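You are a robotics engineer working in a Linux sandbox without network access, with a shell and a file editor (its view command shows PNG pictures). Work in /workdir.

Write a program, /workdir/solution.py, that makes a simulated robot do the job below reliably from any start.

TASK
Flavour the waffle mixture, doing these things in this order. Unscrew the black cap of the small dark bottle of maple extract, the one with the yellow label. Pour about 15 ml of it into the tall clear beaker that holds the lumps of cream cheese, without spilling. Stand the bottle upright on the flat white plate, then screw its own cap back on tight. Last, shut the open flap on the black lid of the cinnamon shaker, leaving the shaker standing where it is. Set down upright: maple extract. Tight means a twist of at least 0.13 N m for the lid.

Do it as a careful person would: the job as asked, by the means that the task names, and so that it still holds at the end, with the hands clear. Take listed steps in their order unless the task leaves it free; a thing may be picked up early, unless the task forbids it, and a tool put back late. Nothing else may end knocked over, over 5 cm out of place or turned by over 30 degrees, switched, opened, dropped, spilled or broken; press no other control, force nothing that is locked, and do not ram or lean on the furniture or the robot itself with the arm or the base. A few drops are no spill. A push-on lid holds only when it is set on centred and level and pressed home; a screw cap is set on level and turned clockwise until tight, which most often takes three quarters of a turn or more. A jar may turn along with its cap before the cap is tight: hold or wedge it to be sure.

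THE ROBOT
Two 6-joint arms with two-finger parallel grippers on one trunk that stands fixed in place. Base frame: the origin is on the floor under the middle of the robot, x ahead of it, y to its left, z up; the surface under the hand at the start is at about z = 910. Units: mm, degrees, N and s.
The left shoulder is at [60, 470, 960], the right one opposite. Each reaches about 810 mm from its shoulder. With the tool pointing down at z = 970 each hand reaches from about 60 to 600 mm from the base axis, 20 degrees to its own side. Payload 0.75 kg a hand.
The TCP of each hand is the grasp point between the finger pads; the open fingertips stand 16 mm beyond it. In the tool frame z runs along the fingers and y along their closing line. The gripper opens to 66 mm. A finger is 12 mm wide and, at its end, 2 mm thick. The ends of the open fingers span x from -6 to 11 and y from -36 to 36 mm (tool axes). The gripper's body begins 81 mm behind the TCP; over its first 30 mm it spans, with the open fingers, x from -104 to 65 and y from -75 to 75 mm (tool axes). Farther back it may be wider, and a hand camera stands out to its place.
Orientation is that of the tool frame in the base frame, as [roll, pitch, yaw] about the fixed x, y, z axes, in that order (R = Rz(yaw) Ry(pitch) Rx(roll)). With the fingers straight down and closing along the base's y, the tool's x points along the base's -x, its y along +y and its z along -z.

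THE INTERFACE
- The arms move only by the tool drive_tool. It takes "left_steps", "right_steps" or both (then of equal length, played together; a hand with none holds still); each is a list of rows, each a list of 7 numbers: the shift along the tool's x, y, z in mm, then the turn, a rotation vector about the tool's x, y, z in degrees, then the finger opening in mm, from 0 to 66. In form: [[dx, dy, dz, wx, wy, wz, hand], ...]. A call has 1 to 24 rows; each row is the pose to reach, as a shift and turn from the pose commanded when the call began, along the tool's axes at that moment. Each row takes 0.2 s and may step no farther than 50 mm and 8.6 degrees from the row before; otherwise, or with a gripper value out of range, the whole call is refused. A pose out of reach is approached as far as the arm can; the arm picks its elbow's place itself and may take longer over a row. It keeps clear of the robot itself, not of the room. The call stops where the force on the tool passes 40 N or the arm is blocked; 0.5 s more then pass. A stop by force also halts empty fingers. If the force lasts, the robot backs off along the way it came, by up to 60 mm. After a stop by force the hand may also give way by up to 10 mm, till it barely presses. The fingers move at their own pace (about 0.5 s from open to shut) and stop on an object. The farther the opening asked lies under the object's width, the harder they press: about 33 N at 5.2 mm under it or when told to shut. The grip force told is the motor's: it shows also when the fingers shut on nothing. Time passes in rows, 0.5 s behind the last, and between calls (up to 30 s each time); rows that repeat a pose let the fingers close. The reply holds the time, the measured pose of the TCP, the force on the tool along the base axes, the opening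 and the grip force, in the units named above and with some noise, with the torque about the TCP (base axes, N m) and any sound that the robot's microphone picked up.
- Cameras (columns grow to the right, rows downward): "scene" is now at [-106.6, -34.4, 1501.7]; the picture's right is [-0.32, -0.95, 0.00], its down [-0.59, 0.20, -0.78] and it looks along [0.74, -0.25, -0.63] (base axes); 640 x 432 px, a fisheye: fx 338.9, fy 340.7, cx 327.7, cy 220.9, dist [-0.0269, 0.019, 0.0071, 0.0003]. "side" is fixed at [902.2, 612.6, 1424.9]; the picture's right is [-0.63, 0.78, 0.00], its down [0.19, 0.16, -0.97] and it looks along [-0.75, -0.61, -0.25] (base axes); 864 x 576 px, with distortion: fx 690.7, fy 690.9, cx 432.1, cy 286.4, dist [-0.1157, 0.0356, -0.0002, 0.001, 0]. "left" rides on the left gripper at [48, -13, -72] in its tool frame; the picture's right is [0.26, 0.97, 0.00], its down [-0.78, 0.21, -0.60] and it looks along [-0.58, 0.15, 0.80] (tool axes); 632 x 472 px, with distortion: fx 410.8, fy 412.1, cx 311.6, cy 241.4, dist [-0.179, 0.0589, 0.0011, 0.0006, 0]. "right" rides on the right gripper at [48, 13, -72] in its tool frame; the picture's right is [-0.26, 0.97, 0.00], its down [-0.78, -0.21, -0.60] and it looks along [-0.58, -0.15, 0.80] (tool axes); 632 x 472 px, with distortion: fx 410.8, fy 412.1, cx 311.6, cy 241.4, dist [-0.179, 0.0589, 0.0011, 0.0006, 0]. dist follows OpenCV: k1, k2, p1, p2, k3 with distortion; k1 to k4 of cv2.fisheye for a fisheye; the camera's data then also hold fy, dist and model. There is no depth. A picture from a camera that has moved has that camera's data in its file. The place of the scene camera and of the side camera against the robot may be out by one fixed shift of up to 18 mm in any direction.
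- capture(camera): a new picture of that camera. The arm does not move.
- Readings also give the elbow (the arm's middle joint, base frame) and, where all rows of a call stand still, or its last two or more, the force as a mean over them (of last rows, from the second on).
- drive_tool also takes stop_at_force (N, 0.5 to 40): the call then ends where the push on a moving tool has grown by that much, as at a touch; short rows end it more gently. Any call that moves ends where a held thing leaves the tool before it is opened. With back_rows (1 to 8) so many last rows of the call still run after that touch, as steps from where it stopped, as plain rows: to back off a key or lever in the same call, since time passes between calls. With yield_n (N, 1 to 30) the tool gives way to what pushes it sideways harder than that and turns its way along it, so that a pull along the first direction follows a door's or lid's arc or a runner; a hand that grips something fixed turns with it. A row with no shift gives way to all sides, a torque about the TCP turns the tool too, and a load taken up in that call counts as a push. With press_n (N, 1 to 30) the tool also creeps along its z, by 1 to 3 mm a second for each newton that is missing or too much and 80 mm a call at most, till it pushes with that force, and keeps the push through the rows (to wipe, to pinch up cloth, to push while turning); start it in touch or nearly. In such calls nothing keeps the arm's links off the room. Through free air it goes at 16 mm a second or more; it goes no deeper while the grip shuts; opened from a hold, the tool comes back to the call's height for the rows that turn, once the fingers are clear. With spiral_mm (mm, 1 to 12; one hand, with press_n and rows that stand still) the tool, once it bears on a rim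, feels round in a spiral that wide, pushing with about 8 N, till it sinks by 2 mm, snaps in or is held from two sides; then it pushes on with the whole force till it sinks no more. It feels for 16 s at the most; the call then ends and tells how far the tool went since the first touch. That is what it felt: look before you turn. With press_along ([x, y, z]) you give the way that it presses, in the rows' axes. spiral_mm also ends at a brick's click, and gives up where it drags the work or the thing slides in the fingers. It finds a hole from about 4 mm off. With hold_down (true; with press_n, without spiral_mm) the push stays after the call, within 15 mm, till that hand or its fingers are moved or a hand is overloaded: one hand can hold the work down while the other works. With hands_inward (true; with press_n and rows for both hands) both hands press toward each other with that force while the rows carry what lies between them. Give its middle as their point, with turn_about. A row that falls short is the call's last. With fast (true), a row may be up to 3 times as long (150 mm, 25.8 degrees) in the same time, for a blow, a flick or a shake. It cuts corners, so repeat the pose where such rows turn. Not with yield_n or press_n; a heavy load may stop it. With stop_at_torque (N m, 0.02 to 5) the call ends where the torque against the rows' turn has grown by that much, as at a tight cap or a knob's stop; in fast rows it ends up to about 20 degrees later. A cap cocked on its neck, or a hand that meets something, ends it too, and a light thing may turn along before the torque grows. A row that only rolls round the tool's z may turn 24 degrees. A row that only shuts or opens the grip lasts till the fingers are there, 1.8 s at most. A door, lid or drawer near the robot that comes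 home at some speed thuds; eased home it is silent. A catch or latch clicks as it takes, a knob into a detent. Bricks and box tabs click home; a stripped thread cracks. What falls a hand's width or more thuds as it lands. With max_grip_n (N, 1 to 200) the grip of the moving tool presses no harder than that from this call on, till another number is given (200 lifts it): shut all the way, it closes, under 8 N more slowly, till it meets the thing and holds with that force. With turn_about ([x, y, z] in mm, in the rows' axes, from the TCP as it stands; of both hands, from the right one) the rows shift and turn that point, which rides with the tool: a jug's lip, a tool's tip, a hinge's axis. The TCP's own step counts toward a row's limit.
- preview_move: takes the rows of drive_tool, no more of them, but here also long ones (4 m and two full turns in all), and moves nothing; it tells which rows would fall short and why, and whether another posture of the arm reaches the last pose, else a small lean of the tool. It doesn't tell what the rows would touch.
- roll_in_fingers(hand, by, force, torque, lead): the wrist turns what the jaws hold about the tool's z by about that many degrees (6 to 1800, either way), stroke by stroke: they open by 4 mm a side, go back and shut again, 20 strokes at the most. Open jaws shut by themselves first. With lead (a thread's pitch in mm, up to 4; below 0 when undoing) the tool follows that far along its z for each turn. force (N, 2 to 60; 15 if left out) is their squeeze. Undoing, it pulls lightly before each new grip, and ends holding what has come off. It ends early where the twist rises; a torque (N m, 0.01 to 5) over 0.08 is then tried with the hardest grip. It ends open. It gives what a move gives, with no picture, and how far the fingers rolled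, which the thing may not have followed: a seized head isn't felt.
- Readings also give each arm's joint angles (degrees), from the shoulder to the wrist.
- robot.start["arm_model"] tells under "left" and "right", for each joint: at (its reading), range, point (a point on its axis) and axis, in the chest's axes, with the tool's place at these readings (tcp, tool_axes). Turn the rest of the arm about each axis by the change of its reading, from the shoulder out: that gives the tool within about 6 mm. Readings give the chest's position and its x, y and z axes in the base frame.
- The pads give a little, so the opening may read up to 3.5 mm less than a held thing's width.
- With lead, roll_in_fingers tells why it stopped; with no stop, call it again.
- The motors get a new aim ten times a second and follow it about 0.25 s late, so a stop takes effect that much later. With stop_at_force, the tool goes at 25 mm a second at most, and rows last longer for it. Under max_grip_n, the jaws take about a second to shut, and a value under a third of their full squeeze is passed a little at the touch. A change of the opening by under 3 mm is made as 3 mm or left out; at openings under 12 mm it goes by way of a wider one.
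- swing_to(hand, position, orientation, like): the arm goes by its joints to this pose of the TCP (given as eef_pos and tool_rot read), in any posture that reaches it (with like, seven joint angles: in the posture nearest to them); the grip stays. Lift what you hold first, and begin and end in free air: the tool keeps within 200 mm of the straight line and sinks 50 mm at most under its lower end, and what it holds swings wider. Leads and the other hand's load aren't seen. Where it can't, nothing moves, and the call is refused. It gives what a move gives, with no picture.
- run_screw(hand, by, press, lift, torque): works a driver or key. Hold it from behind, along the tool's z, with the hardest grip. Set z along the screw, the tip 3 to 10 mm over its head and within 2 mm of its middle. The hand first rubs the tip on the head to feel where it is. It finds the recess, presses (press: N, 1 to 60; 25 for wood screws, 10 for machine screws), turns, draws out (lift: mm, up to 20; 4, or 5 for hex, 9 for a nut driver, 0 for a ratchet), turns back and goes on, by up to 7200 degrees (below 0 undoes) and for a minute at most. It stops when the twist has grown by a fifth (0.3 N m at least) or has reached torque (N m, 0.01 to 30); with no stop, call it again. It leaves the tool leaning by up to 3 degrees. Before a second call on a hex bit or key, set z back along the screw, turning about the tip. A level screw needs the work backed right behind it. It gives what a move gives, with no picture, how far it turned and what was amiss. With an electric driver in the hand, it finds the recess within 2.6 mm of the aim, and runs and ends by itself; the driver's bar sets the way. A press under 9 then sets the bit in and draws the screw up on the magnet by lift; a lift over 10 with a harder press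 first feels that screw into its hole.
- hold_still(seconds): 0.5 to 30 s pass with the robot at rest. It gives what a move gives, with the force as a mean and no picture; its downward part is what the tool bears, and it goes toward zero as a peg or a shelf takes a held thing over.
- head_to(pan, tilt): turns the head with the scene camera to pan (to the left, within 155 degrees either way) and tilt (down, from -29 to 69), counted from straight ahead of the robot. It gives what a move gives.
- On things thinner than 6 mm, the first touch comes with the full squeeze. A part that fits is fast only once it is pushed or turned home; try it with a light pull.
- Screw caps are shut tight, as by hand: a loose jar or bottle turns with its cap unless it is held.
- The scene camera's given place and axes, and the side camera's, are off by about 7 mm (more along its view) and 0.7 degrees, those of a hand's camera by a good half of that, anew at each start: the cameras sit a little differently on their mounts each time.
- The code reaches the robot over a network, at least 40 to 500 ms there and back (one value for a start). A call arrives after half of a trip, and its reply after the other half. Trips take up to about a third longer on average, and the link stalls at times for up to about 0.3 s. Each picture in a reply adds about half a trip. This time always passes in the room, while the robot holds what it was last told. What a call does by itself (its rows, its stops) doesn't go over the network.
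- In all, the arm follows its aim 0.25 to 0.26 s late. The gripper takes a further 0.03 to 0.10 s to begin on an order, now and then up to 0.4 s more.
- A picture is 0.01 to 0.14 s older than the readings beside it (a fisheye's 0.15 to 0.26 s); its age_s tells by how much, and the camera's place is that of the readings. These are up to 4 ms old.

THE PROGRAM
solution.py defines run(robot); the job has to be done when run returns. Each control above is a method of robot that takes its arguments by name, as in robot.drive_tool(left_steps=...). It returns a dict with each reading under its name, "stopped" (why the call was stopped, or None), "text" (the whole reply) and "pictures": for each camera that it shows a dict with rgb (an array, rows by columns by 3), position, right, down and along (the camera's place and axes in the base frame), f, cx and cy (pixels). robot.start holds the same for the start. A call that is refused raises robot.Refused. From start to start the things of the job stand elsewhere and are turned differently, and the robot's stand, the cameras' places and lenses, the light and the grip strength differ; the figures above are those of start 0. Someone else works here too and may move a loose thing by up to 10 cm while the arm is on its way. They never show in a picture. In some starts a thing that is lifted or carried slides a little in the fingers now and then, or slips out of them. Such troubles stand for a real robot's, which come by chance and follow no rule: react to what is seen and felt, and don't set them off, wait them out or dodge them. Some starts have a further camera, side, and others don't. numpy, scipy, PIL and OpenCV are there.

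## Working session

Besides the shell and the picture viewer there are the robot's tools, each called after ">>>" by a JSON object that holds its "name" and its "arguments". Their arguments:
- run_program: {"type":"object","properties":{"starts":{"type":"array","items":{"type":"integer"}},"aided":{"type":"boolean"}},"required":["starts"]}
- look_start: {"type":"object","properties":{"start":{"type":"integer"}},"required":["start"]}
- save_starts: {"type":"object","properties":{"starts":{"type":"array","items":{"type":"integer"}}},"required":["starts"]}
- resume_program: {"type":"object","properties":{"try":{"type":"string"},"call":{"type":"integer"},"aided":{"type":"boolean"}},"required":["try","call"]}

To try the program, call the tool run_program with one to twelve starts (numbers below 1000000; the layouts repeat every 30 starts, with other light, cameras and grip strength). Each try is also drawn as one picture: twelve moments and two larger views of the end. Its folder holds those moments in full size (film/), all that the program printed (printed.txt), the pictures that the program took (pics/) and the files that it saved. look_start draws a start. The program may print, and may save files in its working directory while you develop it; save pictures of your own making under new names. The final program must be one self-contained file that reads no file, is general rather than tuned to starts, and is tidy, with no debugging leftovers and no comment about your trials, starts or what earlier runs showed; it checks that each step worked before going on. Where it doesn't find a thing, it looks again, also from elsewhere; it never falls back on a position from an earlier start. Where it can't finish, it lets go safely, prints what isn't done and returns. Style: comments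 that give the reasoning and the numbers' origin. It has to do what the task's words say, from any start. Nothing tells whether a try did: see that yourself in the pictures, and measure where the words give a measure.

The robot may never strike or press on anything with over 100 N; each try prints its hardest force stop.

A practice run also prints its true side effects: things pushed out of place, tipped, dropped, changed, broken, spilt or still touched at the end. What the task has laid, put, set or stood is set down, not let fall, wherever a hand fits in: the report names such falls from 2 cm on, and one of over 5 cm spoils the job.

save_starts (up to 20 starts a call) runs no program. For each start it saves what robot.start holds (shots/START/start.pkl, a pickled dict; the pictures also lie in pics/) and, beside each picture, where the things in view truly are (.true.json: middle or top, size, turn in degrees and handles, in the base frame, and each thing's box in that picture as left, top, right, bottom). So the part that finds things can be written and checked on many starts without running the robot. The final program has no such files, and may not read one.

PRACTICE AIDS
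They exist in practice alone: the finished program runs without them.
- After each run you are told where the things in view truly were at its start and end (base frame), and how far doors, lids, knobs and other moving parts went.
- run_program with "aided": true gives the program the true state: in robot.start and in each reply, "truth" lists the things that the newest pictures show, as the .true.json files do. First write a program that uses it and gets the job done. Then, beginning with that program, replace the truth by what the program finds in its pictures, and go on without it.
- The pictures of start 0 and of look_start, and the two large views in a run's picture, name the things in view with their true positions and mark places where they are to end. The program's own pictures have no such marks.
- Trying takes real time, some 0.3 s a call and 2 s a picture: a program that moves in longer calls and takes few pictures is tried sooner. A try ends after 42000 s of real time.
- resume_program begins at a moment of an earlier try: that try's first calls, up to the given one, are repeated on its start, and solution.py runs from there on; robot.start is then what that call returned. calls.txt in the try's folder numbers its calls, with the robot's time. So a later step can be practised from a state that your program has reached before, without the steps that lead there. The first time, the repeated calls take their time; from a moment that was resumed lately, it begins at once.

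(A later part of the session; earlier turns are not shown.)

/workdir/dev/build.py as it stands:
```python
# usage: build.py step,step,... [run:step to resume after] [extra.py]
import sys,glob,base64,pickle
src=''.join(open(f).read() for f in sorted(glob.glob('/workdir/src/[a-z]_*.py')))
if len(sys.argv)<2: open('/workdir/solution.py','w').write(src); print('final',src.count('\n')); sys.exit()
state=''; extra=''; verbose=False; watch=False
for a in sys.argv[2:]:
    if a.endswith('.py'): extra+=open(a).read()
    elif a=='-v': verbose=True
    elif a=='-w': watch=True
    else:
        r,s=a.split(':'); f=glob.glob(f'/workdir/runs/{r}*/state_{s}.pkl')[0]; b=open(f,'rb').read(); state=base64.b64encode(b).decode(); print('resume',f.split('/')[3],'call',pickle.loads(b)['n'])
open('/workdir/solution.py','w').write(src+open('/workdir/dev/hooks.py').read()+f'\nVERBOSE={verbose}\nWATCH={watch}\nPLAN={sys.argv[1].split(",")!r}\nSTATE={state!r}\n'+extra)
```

>>> {"name": "run_program", "arguments": {"starts": [150,133,135,136,137,138,139,153], "aided": true}}

```text
start 150: the program ran to its end; ended at 236 s after 177 calls; force stops 0; side effects: spilled 33 ml or g; extract is still touched; something was spilt; picture: runs/099_start150/film.png
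truly, at the start (base frame, mm): maple extract bottle middle [473.0, -79.0, 955.0], turned -17.0 degrees; mixing beaker middle [375.0, 64.0, 1005.0], turned -117.0 degrees; side plate middle [350.0, -232.0, 920.0], turned 100.0 degrees; cinnamon shaker flap middle [379.0, 180.0, 1055.0], turned to 88.0 degrees (shut 0.0, open 110.0); tongs middle [514.0, -431.0, 925.0], turned -90.0 degrees; cinnamon shaker cap middle [380.0, 180.0, 1029.0], turned -90.0 degrees; cereal bowl middle [564.0, 377.0, 962.0], turned -90.0 degrees; cinnamon shaker middle [380.0, 180.0, 972.0], turned -90.0 degrees; stick blender middle [575.0, -341.0, 940.0], turned -90.0 degrees; blender button middle [575.0, -232.0, 969.0], slid to -0.0 (shut 0.0, open 3.0); cream cheese slice middle [363.0, 70.0, 971.0]
truly, at the end (base frame, mm): maple extract bottle middle [122.0, -30.0, 1130.0], turned -58.0 degrees; mixing beaker middle [375.0, 64.0, 1005.0], turned -117.0 degrees; side plate middle [350.0, -232.0, 920.0], turned 100.0 degrees; cinnamon shaker flap middle [379.0, 180.0, 1055.0], turned to 88.0 degrees (shut 0.0, open 110.0); cream cheese slice middle [363.0, 70.0, 971.0]; lid middle [411.0, -638.0, 919.0], turned 1.0 degrees; tongs middle [514.0, -431.0, 925.0], turned -90.0 degrees; cream cheese lump middle [377.0, 67.0, 939.0]; cinnamon shaker cap middle [380.0, 180.0, 1029.0], turned -90.0 degrees; cinnamon shaker middle [380.0, 180.0, 972.0], turned -90.0 degrees; stick blender middle [575.0, -341.0, 940.0], turned -90.0 degrees; blender button middle [575.0, -232.0, 969.0], slid to -0.0 (shut 0.0, open 3.0); sweetener bottle cap middle [518.0, -15.0, 917.0], turned -90.0 degrees; paper towel middle [640.0, -638.0, 911.0], its own corners [[503.0, -568.0, 911.0], [508.0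, -718.0, 911.0], [777.0, -708.0, 911.0], [772.0, -558.0, 911.0]], 100% lying open
truly, parts that move: cinnamon shaker flap turns from 0 (shut) to 110 (open) degrees: 88 at the start, 88 to 88 on the way, 88 at the end; blender button slides from 0 (shut) to 3 (open) mm: -0 at the start, -0 to -0 on the way, -0 at the end; left gadget drawer slides from 0 (shut) to 360 (open) mm: 0 at the start, 0 to 0 on the way, 0 at the end; right gadget drawer slides from 0 (shut) to 360 (open) mm: 0 at the start, 0 to 0 on the way, 0 at the end; cutlery drawer slides from 0 (shut) to 360 (open) mm: 0 at the start, 0 to 0 on the way, 0 at the end

start 133: the program ran to its end; ended at 157 s after 113 calls; force stops 0; side effects: spilled 31 ml or g; extract is still touched; something was spilt; picture: runs/099_start133/film.png
truly, at the start (base frame, mm): maple extract bottle middle [299.0, -184.0, 955.0], turned 91.0 degrees; mixing beaker middle [370.0, -47.0, 1005.0], turned -70.0 degrees; side plate middle [347.0, -331.0, 920.0], turned 28.0 degrees; cinnamon shaker flap middle [379.0, 130.0, 1055.0], turned to 88.0 degrees (shut 0.0, open 110.0); tongs middle [514.0, -481.0, 925.0], turned -90.0 degrees; lid middle [299.0, -184.0, 995.0], turned 91.0 degrees; cereal bowl middle [564.0, 327.0, 962.0], turned -90.0 degrees; blender beater disc middle [575.0, -567.0, 940.0], turned to -0.0 degrees (shut 0.0, open 360.0); cinnamon shaker cap middle [380.0, 130.0, 1029.0], turned -90.0 degrees; stick blender middle [575.0, -391.0, 940.0], turned -90.0 degrees; blender button middle [575.0, -282.0, 969.0], slid to -0.0 (shut 0.0, open 3.0); cinnamon shaker middle [380.0, 130.0, 972.0], turned -90.0 degrees; left gadget drawer middle [447.0, -343.0, 758.0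], slid to 0.0 (shut 0.0, open 360.0)
truly, at the end (base frame, mm): maple extract bottle middle [123.0, -39.0, 1136.0], turned 78.0 degrees; mixing beaker middle [370.0, -47.0, 1005.0], turned -70.0 degrees; side plate middle [347.0, -331.0, 920.0], turned 28.0 degrees; cinnamon shaker flap middle [379.0, 130.0, 1055.0], turned to 88.0 degrees (shut 0.0, open 110.0); cream cheese slice middle [357.0, -51.0, 971.0]; cream cheese lump middle [369.0, -43.0, 939.0]; lid middle [384.0, -668.0, 919.0], turned 129.0 degrees; tongs middle [514.0, -481.0, 925.0], turned -90.0 degrees; cinnamon shaker cap middle [380.0, 130.0, 1029.0], turned -90.0 degrees; cinnamon shaker middle [380.0, 130.0, 972.0], turned -90.0 degrees; blender beater disc middle [575.0, -567.0, 940.0], turned to -0.0 degrees (shut 0.0, open 360.0); stick blender middle [575.0, -391.0, 940.0], turned -90.0 degrees; blender button middle [575.0, -282.0, 969.0], slid to -0.0 (shut 0.0, open 3.0); sweetener bottle cap middle [518.0, -65.0, 917.0], turned -90.0 degrees; left gadget drawer middle [447.0, -343.0, 758.0], slid to 0.0 (shut 0.0, open 360.0)
truly, parts that move: cinnamon shaker flap turns from 0 (shut) to 110 (open) degrees: 88 at the start, 88 to 88 on the way, 88 at the end; blender beater disc turns from 0 (shut) to 360 (open) degrees: -0 at the start, -0 to -0 on the way, -0 at the end; blender button slides from 0 (shut) to 3 (open) mm: -0 at the start, -0 to -0 on the way, -0 at the end; left gadget drawer slides from 0 (shut) to 360 (open) mm: 0 at the start, 0 to 0 on the way, 0 at the end; cutlery drawer slides from 0 (shut) to 360 (open) mm: 0 at the start, 0 to 0 on the way, 0 at the end; right gadget drawer slides from 0 (shut) to 360 (open) mm: 0 at the start, 0 to 0 on the way, 0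 at the end

start 135: the program ran to its end; ended at 214 s after 157 calls; force stops 0; side effects: spilled 32 ml or g; extract is still touched; something was spilt; picture: runs/099_start135/film.png
truly, at the start (base frame, mm): maple extract bottle middle [540.0, -167.0, 955.0], turned 131.0 degrees; mixing beaker middle [403.0, -79.0, 1005.0], turned 164.0 degrees; side plate middle [460.0, -373.0, 920.0], turned -148.0 degrees; cinnamon shaker flap middle [479.0, 80.0, 1055.0], turned to 88.0 degrees (shut 0.0, open 110.0); tongs middle [614.0, -531.0, 925.0], turned -90.0 degrees; lid middle [540.0, -167.0, 995.0], turned 131.0 degrees; blender button middle [675.0, -332.0, 969.0], slid to -0.0 (shut 0.0, open 3.0); cinnamon shaker cap middle [480.0, 80.0, 1029.0], turned -90.0 degrees; stick blender middle [675.0, -441.0, 940.0], turned -90.0 degrees
truly, at the end (base frame, mm): maple extract bottle middle [109.0, -41.0, 1126.0], turned 61.0 degrees; mixing beaker middle [403.0, -79.0, 1005.0], turned 164.0 degrees; side plate middle [460.0, -373.0, 920.0], turned -148.0 degrees; cinnamon shaker flap middle [479.0, 80.0, 1055.0], turned to 88.0 degrees (shut 0.0, open 110.0); lid middle [452.0, -581.0, 919.0], turned 123.0 degrees; cream cheese slice middle [408.0, -65.0, 971.0]; cream cheese lump middle [407.0, -80.0, 939.0]; tongs middle [614.0, -531.0, 925.0], turned -90.0 degrees; cinnamon shaker cap middle [480.0, 80.0, 1029.0], turned -90.0 degrees; cinnamon shaker middle [480.0, 80.0, 972.0], turned -90.0 degrees; blender button middle [675.0, -332.0, 969.0], slid to -0.0 (shut 0.0, open 3.0); stick blender middle [675.0, -441.0, 940.0], turned -90.0 degrees
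truly, parts that move: cinnamon shaker flap turns from 0 (shut) to 110 (open) degrees: 88 at the start, 88 to 88 on the way, 88 at the end; blender button slides from 0 (shut) to 3 (open) mm: -0 at the start, -0 to -0 on the way, -0 at the end; left gadget drawer slides from 0 (shut) to 360 (open) mm: 0 at the start, 0 to 0 on the way, 0 at the end; right gadget drawer slides from 0 (shut) to 360 (open) mm: 0 at the start, 0 to 0 on the way, 0 at the end; cutlery drawer slides from 0 (shut) to 360 (open) mm: 0 at the start, 0 to 0 on the way, 0 at the end

start 136: the program ran to its end; ended at 268 s after 163 calls; force stops 0; side effects: spilled 26 ml or g; extract is still touched; something was spilt; picture: runs/099_start136/film.png
truly, at the start (base frame, mm): maple extract bottle middle [457.0, -51.0, 955.0], turned -75.0 degrees; mixing beaker middle [410.0, 200.0, 1005.0], turned 118.0 degrees; side plate middle [402.0, -225.0, 920.0], turned 35.0 degrees; cinnamon shaker flap middle [429.0, 330.0, 1055.0], turned to 88.0 degrees (shut 0.0, open 110.0); cinnamon shaker cap middle [430.0, 330.0, 1029.0], turned -90.0 degrees; cinnamon shaker middle [430.0, 330.0, 972.0], turned -90.0 degrees; cream cheese slice middle [423.0, 207.0, 971.0]; cream cheese lump middle [412.0, 197.0, 939.0]; cereal bowl middle [614.0, 527.0, 962.0], turned -90.0 degrees; blender beater disc middle [625.0, -367.0, 940.0], turned to -0.0 degrees (shut 0.0, open 360.0); tongs middle [564.0, -281.0, 925.0], turned -90.0 degrees
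truly, at the end (base frame, mm): maple extract bottle middle [119.0, -38.0, 1139.0], turned -134.0 degrees; mixing beaker middle [410.0, 200.0, 1005.0], turned 118.0 degrees; side plate middle [402.0, -225.0, 920.0], turned 35.0 degrees; cinnamon shaker flap middle [429.0, 330.0, 1055.0], turned to 88.0 degrees (shut 0.0, open 110.0); lid middle [443.0, -478.0, 919.0], turned -80.0 degrees; blender beater disc middle [625.0, -367.0, 940.0], turned to -0.0 degrees (shut 0.0, open 360.0); tongs middle [564.0, -281.0, 925.0], turned -90.0 degrees; cream cheese lump middle [412.0, 197.0, 939.0]; cream cheese slice middle [423.0, 207.0, 971.0]
truly, parts that move: cinnamon shaker flap turns from 0 (shut) to 110 (open) degrees: 88 at the start, 88 to 88 on the way, 88 at the end; blender beater disc turns from 0 (shut) to 360 (open) degrees: -0 at the start, -0 to -0 on the way, -0 at the end; blender button slides from 0 (shut) to 3 (open) mm: -0 at the start, -0 to -0 on the way, -0 at the end; left gadget drawer slides from 0 (shut) to 360 (open) mm: 0 at the start, 0 to 0 on the way, 0 at the end; right gadget drawer slides from 0 (shut) to 360 (open) mm: 0 at the start, 0 to 0 on the way, 0 at the end

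start 137: the program ran to its end; ended at 187 s after 125 calls; force stops 0; side effects: spilled 29 ml or g; extract is still touched; something was spilt; picture: runs/099_start137/film.png
truly, at the start (base frame, mm): maple extract bottle middle [313.0, -133.0, 955.0], turned 116.0 degrees; mixing beaker middle [428.0, -2.0, 1005.0], turned -163.0 degrees; side plate middle [434.0, -389.0, 920.0], turned -98.0 degrees; cinnamon shaker flap middle [429.0, 130.0, 1055.0], turned to 88.0 degrees (shut 0.0, open 110.0); tongs middle [564.0, -481.0, 925.0], turned -90.0 degrees; lid middle [313.0, -133.0, 995.0], turned 116.0 degrees; cinnamon shaker cap middle [430.0, 130.0, 1029.0], turned -90.0 degrees; cereal bowl middle [614.0, 327.0, 962.0], turned -90.0 degrees; blender beater disc middle [625.0, -567.0, 940.0], turned to -0.0 degrees (shut 0.0, open 360.0); cinnamon shaker middle [430.0, 130.0, 972.0], turned -90.0 degrees; stick blender middle [625.0, -391.0, 940.0], turned -90.0 degrees
truly, at the end (base frame, mm): maple extract bottle middle [110.0, -36.0, 1119.0], turned 13.0 degrees; mixing beaker middle [428.0, -2.0, 1005.0], turned -163.0 degrees; side plate middle [434.0, -389.0, 920.0], turned -98.0 degrees; cinnamon shaker flap middle [429.0, 130.0, 1055.0], turned to 88.0 degrees (shut 0.0, open 110.0); lid middle [406.0, -632.0, 919.0], turned 68.0 degrees; cream cheese slice middle [424.0, 12.0, 971.0]; tongs middle [564.0, -481.0, 925.0], turned -90.0 degrees; cream cheese lump middle [432.0, -1.0, 939.0]; cinnamon shaker cap middle [430.0, 130.0, 1029.0], turned -90.0 degrees; cinnamon shaker middle [430.0, 130.0, 972.0], turned -90.0 degrees; blender beater disc middle [625.0, -567.0, 940.0], turned to -0.0 degrees (shut 0.0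, open 360.0); stick blender middle [625.0, -391.0, 940.0], turned -90.0 degrees
truly, parts that move: cinnamon shaker flap turns from 0 (shut) to 110 (open) degrees: 88 at the start, 88 to 88 on the way, 88 at the end; blender beater disc turns from 0 (shut) to 360 (open) degrees: -0 at the start, -0 to -0 on the way, -0 at the end; left gadget drawer slides from 0 (shut) to 360 (open) mm: 0 at the start, 0 to 0 on the way, 0 at the end; cutlery drawer slides from 0 (shut) to 360 (open) mm: 0 at the start, 0 to 0 on the way, 0 at the end; right gadget drawer slides from 0 (shut) to 360 (open) mm: 0 at the start, 0 to 0 on the way, 0 at the end

start 138: the program ran to its end; ended at 251 s after 166 calls; force stops 0; side effects: spilled 34 ml or g; extract is still touched; something was spilt; picture: runs/099_start138/film.png
truly, at the start (base frame, mm): maple extract bottle middle [278.0, -71.0, 955.0], turned 92.0 degrees; mixing beaker middle [416.0, 4.0, 1005.0], turned -69.0 degrees; side plate middle [379.0, -323.0, 920.0], turned -84.0 degrees; cinnamon shaker flap middle [379.0, 180.0, 1055.0], turned to 88.0 degrees (shut 0.0, open 110.0); tongs middle [514.0, -431.0, 925.0], turned -90.0 degrees; cinnamon shaker cap middle [380.0, 180.0, 1029.0], turned -90.0 degrees; cereal bowl middle [564.0, 377.0, 962.0], turned -90.0 degrees; cinnamon shaker middle [380.0, 180.0, 972.0], turned -90.0 degrees; stick blender middle [575.0, -341.0, 940.0], turned -90.0 degrees; blender button middle [575.0, -232.0, 969.0], slid to -0.0 (shut 0.0, open 3.0); lid middle [278.0, -71.0, 995.0], turned 92.0 degrees
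truly, at the end (base frame, mm): maple extract bottle middle [115.0, -34.0, 1135.0], turned 14.0 degrees; mixing beaker middle [416.0, 4.0, 1005.0], turned -69.0 degrees; side plate middle [379.0, -323.0, 920.0], turned -84.0 degrees; cinnamon shaker flap middle [379.0, 180.0, 1055.0], turned to 88.0 degrees (shut 0.0, open 110.0); lid middle [412.0, -625.0, 919.0], turned 76.0 degrees; tongs middle [514.0, -431.0, 925.0], turned -90.0 degrees; cream cheese slice middle [403.0, -1.0, 971.0]; cream cheese lump middle [415.0, 8.0, 939.0]; cinnamon shaker cap middle [380.0, 180.0, 1029.0], turned -90.0 degrees; cinnamon shaker middle [380.0, 180.0, 972.0], turned -90.0 degrees; stick blender middle [575.0, -341.0, 940.0], turned -90.0 degrees; blender button middle [575.0, -232.0, 969.0], slid to -0.0 (shut 0.0, open 3.0)
truly, parts that move: cinnamon shaker flap turns from 0 (shut) to 110 (open) degrees: 88 at the start, 88 to 88 on the way, 88 at the end; blender button slides from 0 (shut) to 3 (open) mm: -0 at the start, -0 to -0 on the way, -0 at the end; left gadget drawer slides from 0 (shut) to 360 (open) mm: 0 at the start, 0 to 0 on the way, 0 at the end; cutlery drawer slides from 0 (shut) to 360 (open) mm: 0 at the start, 0 to 0 on the way, 0 at the end; right gadget drawer slides from 0 (shut) to 360 (open) mm: 0 at the start, 0 to 0 on the way, 0 at the end; blender beater disc turns from 0 (shut) to 360 (open) degrees: -0 at the start, -0 to -0 on the way, -0 at the end

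start 139: the program ran to its end; ended at 245 s after 162 calls; force stops 0; side effects: spilled 27 ml or g; extract is still touched; something was spilt; picture: runs/099_start139/film.png
truly, at the start (base frame, mm): maple extract bottle middle [420.0, 98.0, 955.0], turned -37.0 degrees; mixing beaker middle [544.0, 172.0, 1005.0], turned 51.0 degrees; side plate middle [485.0, -251.0, 920.0], turned -15.0 degrees; cinnamon shaker flap middle [529.0, 330.0, 1055.0], turned to 88.0 degrees (shut 0.0, open 110.0); cinnamon shaker cap middle [530.0, 330.0, 1029.0], turned -90.0 degrees; cinnamon shaker middle [530.0, 330.0, 972.0], turned -90.0 degrees; lid middle [420.0, 98.0, 995.0], turned -37.0 degrees; cream cheese slice middle [555.0, 163.0, 971.0]; cream cheese lump middle [542.0, 169.0, 939.0]
truly, at the end (base frame, mm): maple extract bottle middle [112.0, -41.0, 1126.0], turned -104.0 degrees; mixing beaker middle [544.0, 172.0, 1005.0], turned 51.0 degrees; side plate middle [485.0, -251.0, 920.0], turned -15.0 degrees; cinnamon shaker flap middle [529.0, 330.0, 1055.0], turned to 88.0 degrees (shut 0.0, open 110.0); lid middle [488.0, -483.0, 919.0], turned -26.0 degrees
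truly, parts that move: cinnamon shaker flap turns from 0 (shut) to 110 (open) degrees: 88 at the start, 88 to 88 on the way, 88 at the end; blender button slides from 0 (shut) to 3 (open) mm: -0 at the start, -0 to -0 on the way, -0 at the end; left gadget drawer slides from 0 (shut) to 360 (open) mm: 0 at the start, 0 to 0 on the way, 0 at the end; cutlery drawer slides from 0 (shut) to 360 (open) mm: 0 at the start, 0 to 0 on the way, 0 at the end; right gadget drawer slides from 0 (shut) to 360 (open) mm: 0 at the start, 0 to 0 on the way, 0 at the end; blender beater disc turns from 0 (shut) to 360 (open) degrees: -0 at the start, -0 to -0 on the way, -0 at the end

start 153: the program ran to its end; ended at 245 s after 153 calls; force stops 0; side effects: spilled 29 ml or g; extract is still touched; something was spilt; picture: runs/099_start153/film.png
truly, at the start (base frame, mm): maple extract bottle middle [457.0, 2.0, 955.0], turned 72.0 degrees; mixing beaker middle [496.0, 120.0, 1005.0], turned 5.0 degrees; side plate middle [385.0, -221.0, 920.0], turned 52.0 degrees; cinnamon shaker flap middle [429.0, 230.0, 1055.0], turned to 88.0 degrees (shut 0.0, open 110.0); cinnamon shaker cap middle [430.0, 230.0, 1029.0], turned -90.0 degrees; cinnamon shaker middle [430.0, 230.0, 972.0], turned -90.0 degrees; tongs middle [564.0, -381.0, 925.0], turned -90.0 degrees; cereal bowl middle [614.0, 427.0, 962.0], turned -90.0 degrees
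truly, at the end (base frame, mm): maple extract bottle middle [109.0, -42.0, 1117.0], turned 22.0 degrees; mixing beaker middle [496.0, 120.0, 1005.0], turned 5.0 degrees; side plate middle [385.0, -221.0, 920.0], turned 52.0 degrees; cinnamon shaker flap middle [429.0, 230.0, 1055.0], turned to 88.0 degrees (shut 0.0, open 110.0); lid middle [423.0, -418.0, 919.0], turned 113.0 degrees; tongs middle [564.0, -381.0, 925.0], turned -90.0 degrees; cinnamon shaker cap middle [430.0, 230.0, 1029.0], turned -90.0 degrees; cream cheese slice middle [497.0, 106.0, 971.0]; cinnamon shaker middle [430.0, 230.0, 972.0], turned -90.0 degrees; cream cheese lump middle [492.0, 120.0, 939.0]
truly, parts that move: cinnamon shaker flap turns from 0 (shut) to 110 (open) degrees: 88 at the start, 88 to 88 on the way, 88 at the end; blender button slides from 0 (shut) to 3 (open) mm: -0 at the start, -0 to -0 on the way, -0 at the end; left gadget drawer slides from 0 (shut) to 360 (open) mm: 0 at the start, 0 to 0 on the way, 0 at the end; cutlery drawer slides from 0 (shut) to 360 (open) mm: 0 at the start, 0 to 0 on the way, 0 at the end; right gadget drawer slides from 0 (shut) to 360 (open) mm: 0 at the start, 0 to 0 on the way, 0 at the end
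```

```bash
cd /workdir; python3 dev/build.py; python3 -m py_compile solution.py && echo ok; diff final_097.py solution.py; cat src/a_head.py src/b_vision.py
```

```text
final 1872
ok
1452c1452,1453
<         utmost = self.tilt() + 7.5  # 16 ml past the first drops are enough, whatever is seen
---
>         # Stray drops may come 2 degrees before the stream, and 16 ml of that are enough, whatever is seen.
>         utmost = self.tilt() + 2 + 7.5
"""Flavour the waffle mixture with maple extract.

The right hand lifts the bottle and brings it to the left one, which holds it while the cap is
unscrewed and then pours, watched by the right hand's camera. The right hand takes the open
bottle back, stands it on the plate and screws the cap on. The left hand shuts the shaker's flap.

Units are mm, degrees and newtons; places are in the robot's base frame.
"""
import contextlib
import itertools
import math
import warnings

import cv2
import numpy as np
from scipy.spatial.transform import Rotation

warnings.filterwarnings("ignore", "Gimbal lock")  # a level hand has many angles, all equally good

UP = np.array([0.0, 0.0, 1.0])
COUNTER = 910.0  # height of the work top, as given


class Trouble(Exception):
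    """A step has failed in a way that trying again has not mended."""


class Lost(Trouble):
    """A thing has left the fingers, or is not where the hand went for it."""


# ---------------------------------------------------------------------------------- geometry

def norm(v):
    return float(np.linalg.norm(v))


def unit(v):
    v = np.asarray(v, float)
    return v / (np.linalg.norm(v, axis=-1, keepdims=True) + 1e-12)


def flat(v):
    return np.array([v[0], v[1], 0.0])


def at_height(p, z):
    return np.array([p[0], p[1], z], float)


def heading(azimuth):
    return np.array([math.cos(math.radians(azimuth)), math.sin(math.radians(azimuth)), 0.0])


def bearing(v):
    return math.degrees(math.atan2(v[1], v[0]))


def matrix(rotation_vector):
    return Rotation.from_rotvec(rotation_vector, degrees=True).as_matrix()


def vector(rotation_matrix):
    return Rotation.from_matrix(rotation_matrix).as_rotvec(degrees=True)


def between(a, b):
    """The shortest rotation that takes direction a to direction b."""
    return Rotation.align_vectors([b], [a])[0].as_matrix()


def aim(azimuth, pitch, roll=0.0):
    """Tool axes with the fingers toward azimuth, pitch under the horizon; at roll 0 they close
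    level and the camera is underneath."""
    z = heading(azimuth) * math.cos(math.radians(pitch)) - UP * math.sin(math.radians(pitch))
    y = heading(azimuth + 90)
    return np.column_stack([np.cross(y, z), y, z]) @ matrix(UP * roll)


# ------------------------------------------------------------------------------------ vision
# Every thing of the job is a body of revolution. It is found by laying its outline over the
# picture and asking each piece of the outline for the kind of edge that belongs there.

DARK, YELLOW, TAN, GREY, GLASSY, WHITE = range(6)  # what lies on the inner side of an edge


class Shape:
    """profile: (radius, height, edge kind of the stretch that begins there), from the foot up.
    rings: (radius, height, kind, side, arc), level circles whose inner side is above (-1), below
    (1) or toward the axis (0), seen within arc degrees of their nearest point.
    filling: rates what lies inside the outline, from 0 to 1."""

    def __init__(self, profile, rings=(), step=2.5, filling=None):
        self.profile = np.array([p[:2] for p in profile], float).reshape(-1, 2)
        self.kinds = [p[2] for p in profile]
        self.rings, self.step, self.filling = rings, step, filling
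        self.middle = max([p[1] for p in list(profile) + list(rings)]) / 2
        self.known = {}

    def outline(self, out, up):
        """Points, outward directions and kinds of the edges seen from (out, 0, up)."""
        key = (round(math.degrees(math.atan2(up - self.middle, out))),
               round(20 * math.log(math.hypot(out, up - self.middle))))
            self.known[key] = self.trace(np.array([max(out, 1.0), 0.0, up]))

    def trace(self, eye):
        parts = []

        def add(radius, height, angle, tangent, outward, kind):
            """tangent and outward are given as (radial, around, up)."""
            radius, height, angle = np.broadcast_arrays(radius, height, angle)
            c, s = np.cos(angle), np.sin(angle)
            turned = [np.column_stack([v[0] * c - v[1] * s, v[0] * s + v[1] * c, v[2] + 0 * c])
                      for v in (tangent, outward)]
            parts.append((np.column_stack([radius * c, radius * s, height]), *turned,
                          np.full(len(c), kind)))

        def around(radius):
            return np.linspace(-np.pi, np.pi, 2 * int(np.pi * radius / self.step), endpoint=False)

        runs = np.diff(self.profile, axis=0)
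        normals = unit(runs[:, ::-1] * [1, -1])
        for i, (run, normal) in enumerate(zip(runs, normals)):
            radius, height = self.profile[i]
            if self.kinds[i] is None:
                continue
            # A cone's limb lies where its normal is square to the line of sight.
            grazing = normal[0] * radius + normal[1] * (height - eye[2])
            if abs(grazing) < abs(normal[0] * eye[0]):
                count = max(1, int(norm(run) / self.step))
                along = (np.arange(count) + 0.5) / count
                for side in (-1, 1):
                    add(radius + along * run[0], height + along * run[1],
                        side * math.acos(grazing / (normal[0] * eye[0])),
                        (run[0], 0, run[1]), (normal[0], 0, normal[1]), self.kinds[i])
            # A convex corner shows where only one of its two faces looks at the eye.
            if i and runs[i - 1, 0] * run[1] > runs[i - 1, 1] * run[0]:
                angle = around(radius)
                before, after = (n[0] * (eye[0] * np.cos(angle) - radius) + n[1] * (eye[2] - height)
                                 for n in (normals[i - 1], normal))
                mean = normals[i - 1] + normal
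                add(radius, height, angle[before * after < 0], (0, 1, 0), (mean[0], 0, mean[1]),
                    self.kinds[i])
        limbs = sum(len(part[0]) for part in parts)
        for radius, height, kind, side, arc in self.rings:
            angle = around(radius)
            add(radius, height, angle[np.abs(angle) <= math.radians(arc)], (0, 1, 0),
                (1 - abs(side), 0, side), kind)

        points, tangents, outward, kinds = map(np.concatenate, zip(*parts))
        sight = unit(eye - points)
        across = unit(np.cross(tangents, sight))
        across *= np.sign((across * outward).sum(1))[:, None]
        painted = np.arange(len(points)) >= limbs
        seen = np.ones(len(points), bool)
        if len(self.profile):  # drop edges that have the body itself before or behind them
            ray = points[:, None] + sight[:, None] * np.arange(-90, 90, 1.5)[:, None]
            heights = self.profile[:, 1] + 1e-6 * np.arange(len(self.profile))
            wall = np.interp(ray[..., 2], heights, self.profile[:, 0], left=0, right=0)
            inside = np.hypot(ray[..., 0], ray[..., 1]) < wall - 0.4
            seen = ~inside[:, 61:].any(1) & (painted | ~inside.any(1))
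        return points[seen], across[seen], kinds[seen]


def ring(radius, height, angles):
    return np.array([heading(a) * radius + UP * height for a in angles])


def middle_of(values):
    """The median along the last axis, with unseen values counted as low."""
    return np.median(np.nan_to_num(values, nan=-9), -1)


def ramp(value, bad, good):
    return np.clip((value - bad) / (good - bad), 0.1, 1)


def holds_cheese(view, place):
    """Pale, slightly warm lumps fill the lowest 40 mm of the beaker, over its cold grey foot.
    The wooden board is far warmer than either."""
    lumps = place(np.vstack([ring(12, 28, range(0, 360, 60)), ring(18, 22, (-50, 0, 50))]))
    foot = place(ring(41, 4, range(-60, 61, 20)))
    warmth = np.nan_to_num(view.at(view.warmth, lumps))
    warmer = middle_of(warmth) + middle_of(-view.at(view.warmth, foot))
    beside = np.nan_to_num(view.at(view.warmth, place(ring(60, 0, range(-105, 106, 15)))))
    return (ramp(warmer, -0.03, 0.03) * ramp(np.sort(warmth)[..., -3], 0.2, 0.14)
            * ramp((beside < 0.08).mean(-1), 0.4, 0.9)
            * ramp(middle_of(view.at(view.light, lumps)), 0.25, 0.45))


def stands_free(view, place):
    """From afar, a pot among the cords has much the beaker's edges, but no bare counter round it."""
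    beside = view.at(view.light, place(ring(60, 0, range(-105, 106, 15))))
    return holds_cheese(view, place) * ramp(middle_of(beside), 0.8, 1.0)


def is_plate(view, place):
    """The plate is pale all over, and its near rim casts a shadow, which a paper does not."""
    face = place(np.vstack([ring(35, 8, range(0, 360, 45)), ring(70, 15, range(0, 360, 20))]))
    pale = (view.at(view.light, face) > 0.7) & (view.at(view.warmth, face) < 0.08)
    rim, under = (view.at(view.light, place(ring(radius, 19, range(-50, 51, 10)))) for radius in (76, 91))
    return ramp(pale.mean(-1), 0, 0.7) * ramp(middle_of(1 - under / (rim + 0.01)), 0, 0.12)


def label_ends(view, place):
    """Seen from the side, a glint and the black print can mark off a patch that looks like the
    whole label of a farther bottle. But then there is more yellow round it."""
    around = np.vstack([*(ring(24, height, (-90, 90)) for height in range(10, 52, 5)),
                        ring(20, 60, range(-60, 61, 15))])
    return ramp((view.at(view.maps[YELLOW], place(around)) > 1).mean(-1), 0.4, 0)


def pale_all_round(view, place):
    """A fingertip or the counter's edge has half of the cap's outline, but goes on beyond it."""
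    return ramp((view.at(view.light, place(ring(24, 9, range(0, 360, 20)))) > 0.3).mean(-1), 0.4, 0.7)


def shows_hollow(view, cap):
    """The inside of a cap has about a tenth of its rim's brightness; its top has half or more."""
    inner = np.vstack([ring(radius, CAP_HEIGHT, range(0, 360, 15)) for radius in (3, 5, 7)])
    rim = ring(10, CAP_HEIGHT, range(0, 360, 10))
    inner, rim = (view.at(view.light, cap.foot + points) for points in (inner, rim))
    return np.nanpercentile(inner, 25) < 0.27 * np.nanmedian(rim)


# Sizes are measured from pictures of the things themselves.
BOTTLE_RADIUS, BOTTLE_HEIGHT, CAPPED_HEIGHT, CAP_HEIGHT = 20.0, 91.0, 94.0, 18.0
GLASS = [(0, 0, DARK), (17.6, 0, DARK), (20.1, 2.5, DARK), (20.1, 6.3, YELLOW), (20.1, 55.2, DARK),
         (18.7, 61.6, DARK), (15.1, 65.6, DARK), (11.9, 69.5, DARK), (8.5, 74, DARK)]
LABEL = [(20.1, 6.3, YELLOW, -1, 65), (20.1, 55.2, YELLOW, 1, 65)]
CAPPED = Shape(GLASS + [(8.5, 76.3, DARK), (11.3, 76.3, DARK), (11.3, 93, DARK), (10.3, 94, DARK),
                        (0, 94, None)], LABEL)
UNCAPPED = Shape(GLASS + [(8.5, 91, DARK), (0, 91, None)], LABEL + [(20.1, 55.2, DARK, -1, 80)], 1.5)
LABELLED, LABELLED_SIDE = (Shape([(20.1, 6.3, YELLOW), (20.1, 55.2, None)], LABEL, filling=filling)
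                           for filling in (None, label_ends))  # these show among black fingers too
CAP, LONE_CAP = (Shape([(0, 0, DARK), (11.3, 0, DARK), (11.3, 16.8, DARK), (10.3, 17.8, DARK), (0, 17.8, None)],
                       step=1.5, filling=filling) for filling in (None, pale_all_round))
CAP_TOP = Shape([], [(10.8, CAP_HEIGHT, DARK, 0, 180)], 1.5)  # darker than the cap's wall and the fingers
BEAKER_RADIUS, BEAKER_HEIGHT = 58.0, 190.0  # with the spout
BEAKER, DISTANT_BEAKER = (Shape([(36.4, 26, GLASSY), (44, 118, None)], [(51.2, 1, GREY, 0, 110)], 4, filling)
                          for filling in (holds_cheese, stands_free))
PLATE_FLOOR = 7.0
PLATE = Shape([], [(83.5, 19, WHITE, 0, 180)], 6, is_plate)
PLATE_RIM = Shape([], PLATE.rings, 4)
SHAKER_RADIUS, SHAKER_HEIGHT, FLAP_LENGTH = 31.0, 131.0, 33.0
SHAKER = Shape([(0, 0, TAN), (30.5, 2, TAN), (30.5, 98, None), (31, 106, DARK), (31, 130, DARK),
                (0, 130, None)], [(31, 106, DARK, -1, 65)], step=4)
LID = Shape([(0, -24, DARK), (31, -24, DARK), (31, 0, DARK), (0, 0, None)])  # from its top down
# A finger's outline, as seen from its hand's camera: the far edge, the tip and the outer near
# edge. Each is two ends in tool axes, with y counted outward from the pad, and its outer side.
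FINGER = [((-1.5, 0.2, 14), (-14.9, 3.8, -24), (-1, 0, 0)), ((1, 0, 16), (7, 0, 16), (0, 0, 1)),
          ((9.5, 3.1, 14), (16.2, 17.2, -19), (0, 1, 0))]


class Found:
    def __init__(self, foot, axis, score):
        self.foot, self.axis, self.score = foot, axis, score

    def point(self, height):
        return self.foot + self.axis * height


class View:
    """One picture with its camera, and a map for each kind of edge."""

    def __init__(self, picture):
        self.camera = picture
        self.eye = np.array(picture["position"], float)
        self.axes = np.array([picture[k] for k in ("right", "down", "along")], float)
        self.focal = float(picture["f"])
        # Colours count relative to the brightest third of the picture, which is the pale
        # counter or wall: that takes out the exposure and the colour cast.
        rgb = cv2.GaussianBlur(np.asarray(picture["rgb"], np.float32), (0, 0), 0.7)
        sparse = rgb[::4, ::4].reshape(-1, 3)
        pale = sparse[sparse.min(1) >= np.percentile(sparse.min(1), 70)]
        self.rgb = rgb / np.maximum(np.median(pale, axis=0), 20)
        r, g, b = cv2.split(self.rgb)
        self.light, self.warmth = self.rgb.mean(2), (r - b) / (r + b + 0.3)
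        # Faint edges are sought among pale things alone, or any cord would outshine them.
        faint = np.where(self.light > 0.3, np.log(self.light + 0.05), np.nan).astype(np.float32)
        # Each map is scaled so that a plain edge of its kind is a step of about 1.
        self.maps = {DARK: -2.5 * np.sqrt(np.minimum(self.rgb.max(2), 1) + 0.03),
                     YELLOW: 12 * np.maximum((g - b) / (g + b + 0.15)
                                             - 1.2 * np.maximum(r - g, 0) / (r + g + 0.15), 0),
                     TAN: 7 * self.warmth, GREY: -8 * faint, GLASSY: -12 * faint, WHITE: 10 * faint}

    def project(self, points):
        x, y, z = np.moveaxis((points - self.eye) @ self.axes.T, -1, 0)
        k = self.camera["dist"]
        if self.camera["model"] == "fisheye":
            radius = np.hypot(x, y) + 1e-9
            angle = np.arctan2(radius, z)
            s = angle * angle
            scale = angle * (1 + s * (k[0] + s * (k[1] + s * (k[2] + s * k[3])))) / radius
            u, v = x * scale, y * scale
        else:
            x, y = x / np.maximum(z, 1e-3), y / np.maximum(z, 1e-3)
            s = np.minimum(x * x + y * y, 2.5)
            scale = 1 + s * (k[0] + s * (k[1] + s * k[4]))
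            u = x * scale + 2 * k[2] * x * y + k[3] * (s + 2 * x * x)
            v = y * scale + k[2] * (s + 2 * y * y) + 2 * k[3] * x * y
        return np.stack([self.focal * u + self.camera["cx"],
                         self.camera["fy"] * v + self.camera["cy"]], -1)

    def finger_offset(self, tcp, axes, gap):
        """How far, in tool axes, the hand's own fingers seem to be from their place; and a score."""
        points, across = [], []
        for side, line in itertools.product((-1, 1), FINGER):
            start, end, outward = np.array(line) * [1, side, 1] @ axes.T
            points.append(tcp + side * gap / 2 * axes[:, 1] + np.linspace(start, end, 16))
            normal = unit(np.cross(end - start, self.eye - points[-1]))
            across.append(normal * np.sign(normal @ outward)[:, None])
        points = np.concatenate(points)
        across = self.lay(points, np.concatenate(across))[1]
        offset = np.zeros(3)
        for step, count, cap in ((1.5, 10, 1), (0.4, 5, 1), (0.12, 5, 9)):
            grid = offset + step * np.array(list(itertools.product(range(-count, count + 1), repeat=3)))
            strength = np.nan_to_num(self.edges(self.project(points + (grid @ axes.T)[:, None]), across[None],
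                                                np.full(len(points), DARK), 3 * step + 1))
            best = np.argmax(np.clip(strength, -0.5, cap).mean(1))
            offset = grid[best]
        return offset, float((strength[best] > 0.3).mean())

    def hide_fingers(self, tcp, axes, gap):
        """Blank the hand's own fingers: two wedges that widen from the tips backward."""
        height, width = self.rgb.shape[:2]
        c = self.camera
        pixels = np.stack(np.meshgrid(np.arange(1.5, width, 4), np.arange(1.5, height, 4)), -1)
        lens = np.array([[c["f"], 0, c["cx"]], [0, c["fy"], c["cy"]], [0, 0, 1]], float)
        plane = cv2.undistortPoints(pixels.reshape(-1, 1, 2), lens, np.array(c["dist"], float))[:, 0]
        rays = unit(np.column_stack([plane, np.ones(len(plane))])) @ self.axes @ axes
        x, y, z = ((self.eye - tcp) @ axes + rays[:, None] * np.arange(20, 125, 2)[:, None]).T
        back, out = 17 - z, np.abs(y) - gap / 2
        hit = ((back > 0) & (out > 0.1 * back - 1) & (out < 3 + 0.43 * back)
               & (x > -1 - 0.35 * back) & (x < 9 + 0.21 * back)).any(0)
        hit = cv2.dilate(hit.reshape(pixels.shape[:2]).astype(np.uint8), np.ones((3, 3)))
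        hidden = cv2.resize(hit, (width, height), interpolation=cv2.INTER_NEAREST) > 0
        for image in (self.light, self.warmth, self.maps[DARK]):
            image[hidden] = np.nan

    @staticmethod
    def sample(image, pixels):
        """Values at an array of pixel places; NaN where nothing is seen."""
        places = np.clip(pixels, -9, 9999).astype(np.float32).reshape(-1, pixels.shape[-2], 2)
        values = cv2.remap(image, places, None, cv2.INTER_LINEAR, borderValue=(math.nan,) * 4)
        return values.reshape(pixels.shape[:-1] + image.shape[2:])

    def at(self, image, points):
        return self.sample(image, self.project(points))

    def edges(self, pixels, across, kinds, width):
        """How well an edge of each point's kind lies at pixels[..., point, :]."""
        strength = np.zeros(pixels.shape[:-1], np.float32)
        for kind in np.unique(kinds):
            here = pixels[..., kinds == kind, :]
            step = across[..., kinds == kind, :] * width
            strength[..., kinds == kind] = (self.sample(self.maps[kind], here - step)
                                            - self.sample(self.maps[kind], here + step))
        return strength

    def lay(self, points, outward):
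        pixels = self.project(points)
        return pixels, unit(self.project(points + 0.1 * outward) - pixels)

    def rate(self, shape, place, strength, kinds):
        """One score in 0..1: every kind of edge has to be there, and enough of it in sight."""
        score = 1.0
        for kind in np.unique(kinds):
            part = np.clip(strength[..., kinds == kind], -0.5, 1)
            seen = np.maximum(np.isfinite(part).sum(-1), 0.5 * part.shape[-1])
            score = score * np.maximum(np.nansum(part, -1) / seen, 0.01)
        return score ** (1 / len(np.unique(kinds))) * (shape.filling(self, place) if shape.filling else 1)

    def frame(self, foot, axis):
        """Axes at a thing's foot: toward the eye, sideways, along its axis."""
        toward = unit(self.eye - foot - ((self.eye - foot) @ axis) * axis)
        return np.array([toward, np.cross(axis, toward), axis])

    def search(self, shape, centre, axis, reach, rise, allowed, count):
        """The best few places within reach of centre across the axis, and rise along it."""
        frame = self.frame(centre, axis)
        out, _, up = frame @ (self.eye - centre)
        pixel = math.hypot(out, up - shape.middle) / self.focal  # mm that one pixel spans
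        step = max(2 * pixel, reach / 85, 1.5)
        feet, scores = [], []
        for distance in np.arange(max(out - reach, step), out + reach, step):
            angle = np.arange(-np.pi, np.pi, step / distance)
            toward = np.outer(np.cos(angle), frame[0]) + np.outer(np.sin(angle), frame[1])
            level = self.eye - up * axis - distance * toward
            keep = (np.linalg.norm(level - centre, axis=1) <= reach) & allowed(level)
            if not keep.any():
                continue
            toward, level = toward[keep], level[keep]
            frames = np.stack([toward, np.cross(axis, toward), axis + 0 * toward], 1)
            for lift in np.linspace(-rise, rise, 2 * int(rise / max(step, 4)) + 1) if rise > step else [0]:
                points, outward, kinds = shape.outline(distance, up - lift)
                feet.append(level + lift * axis)

                def place(local):
                    return local @ frames + feet[-1][:, None]

                pixels, across = self.lay(place(points[::2]), outward[::2] @ frames)
                strength = self.edges(pixels, across, kinds[::2], max(1.6, 0.8 * step / pixel))
                scores.append(self.rate(shape, place, strength, kinds[::2]))
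        if not feet:
            return []
        feet, scores, best = np.concatenate(feet), np.concatenate(scores), []
        for _ in range(count):
            best.append(feet[np.argmax(scores)])
            scores[np.linalg.norm(feet - best[-1], axis=1) < 3 * step + 2] = 0
        return best

    def fit(self, shape, foot, axis, lean, rise):
        """Move the outline onto the nearest edges. lean (degrees) and rise (mm) tell how far the
        axis and the height may plausibly be off."""
        foot0, axis0 = foot, axis
        pixel = norm(self.eye - foot - axis * shape.middle) / self.focal
        widest, width = min(10.0, 2 + 3 / pixel), 1.4 + 0.3 / pixel
        for span in (*np.geomspace(widest, 2.5, 5), 2.5, 0):
            frame = self.frame(foot, axis)
            local, outward, kinds = shape.outline(*(frame @ (self.eye - foot))[::2])
            points = foot + local @ frame
            pixels, across = self.lay(points, outward @ frame)
            if not span:
                strength = self.edges(pixels, across, kinds, width)
                return Found(foot, axis, float(self.rate(shape, lambda p: foot + p @ frame, strength, kinds)))
            offsets = np.arange(-span, span + 0.01, 0.25)
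            strength = np.nan_to_num(self.edges(pixels + offsets[:, None, None] * across, across[None],
                                                kinds, 0.8 * width))
            peak = np.argmax(strength * np.exp(-0.5 * (offsets[:, None] / span) ** 2), 0)
            weight = np.clip(strength[peak, np.arange(len(peak))], 0, 1)
            # Five small motions: three shifts and two leans about the middle.
            arm = local - [0, 0, shape.middle]
            motions = [*frame, *(np.outer(arm[:, 2], frame[i]) - np.outer(arm[:, i], axis) for i in (0, 1))]
            slopes = np.array([((self.project(points + 0.001 * m) - pixels) * across).sum(1) / 0.001
                               for m in motions]).T
            stiffness = (2 / np.array([40, 40, rise, math.radians(lean), math.radians(lean)])) ** 2
            home = np.r_[frame @ (foot0 - foot), frame[:2] @ (axis0 - axis)]
            change = np.zeros(5)
            for scale in np.geomspace(span, 0.7, 6):
                w = weight / (1 + ((offsets[peak] - slopes @ change) / scale) ** 2)
                change = np.linalg.solve(slopes.T @ (slopes * w[:, None]) + np.diag(stiffness),
                                         slopes.T @ (w * offsets[peak]) + stiffness * home)
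            middle = foot + axis * shape.middle + change[:3] @ frame
            axis = unit(axis + change[3:] @ frame[:2])
            foot = middle - axis * shape.middle

    def find(self, shape, centre, reach, axis=UP, lean=3.0, rise=12.0, allowed=lambda feet: True):
        starts = self.search(shape, np.asarray(centre, float), axis, reach, rise, allowed, 4)
        fits = [self.fit(shape, foot, axis, lean, rise or 1.0) for foot in starts]
        return max(fits, key=lambda f: f.score, default=Found(centre, axis, 0.0))

    def find_lying(self, shape, centre, reach):
        """A thing on its side, pointing any way, with its middle level with centre and within reach."""
        pixel = norm(self.eye - centre) / self.focal
        step = max(2 * pixel, 2.0)
        grid = np.array([(x, y, 0) for x, y in itertools.product(np.arange(-reach, reach, step), repeat=2)])
        fits = []
        for axis in map(heading, range(0, 360, 15)):
            foot = centre - shape.middle * axis
            frame = self.frame(foot, axis)
            points, outward, kinds = (part[::3] for part in shape.outline(*(frame @ (self.eye - foot))[::2]))
            pixels, across = self.lay(foot + grid[:, None] + points @ frame, outward @ frame)
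            scores = self.rate(shape, None, self.edges(pixels, across, kinds, 0.8 * step / pixel), kinds)
            fits.append(self.fit(shape, foot + grid[np.argmax(scores)], axis, lean=4, rise=20))
        return max(fits, key=lambda f: f.score)
```

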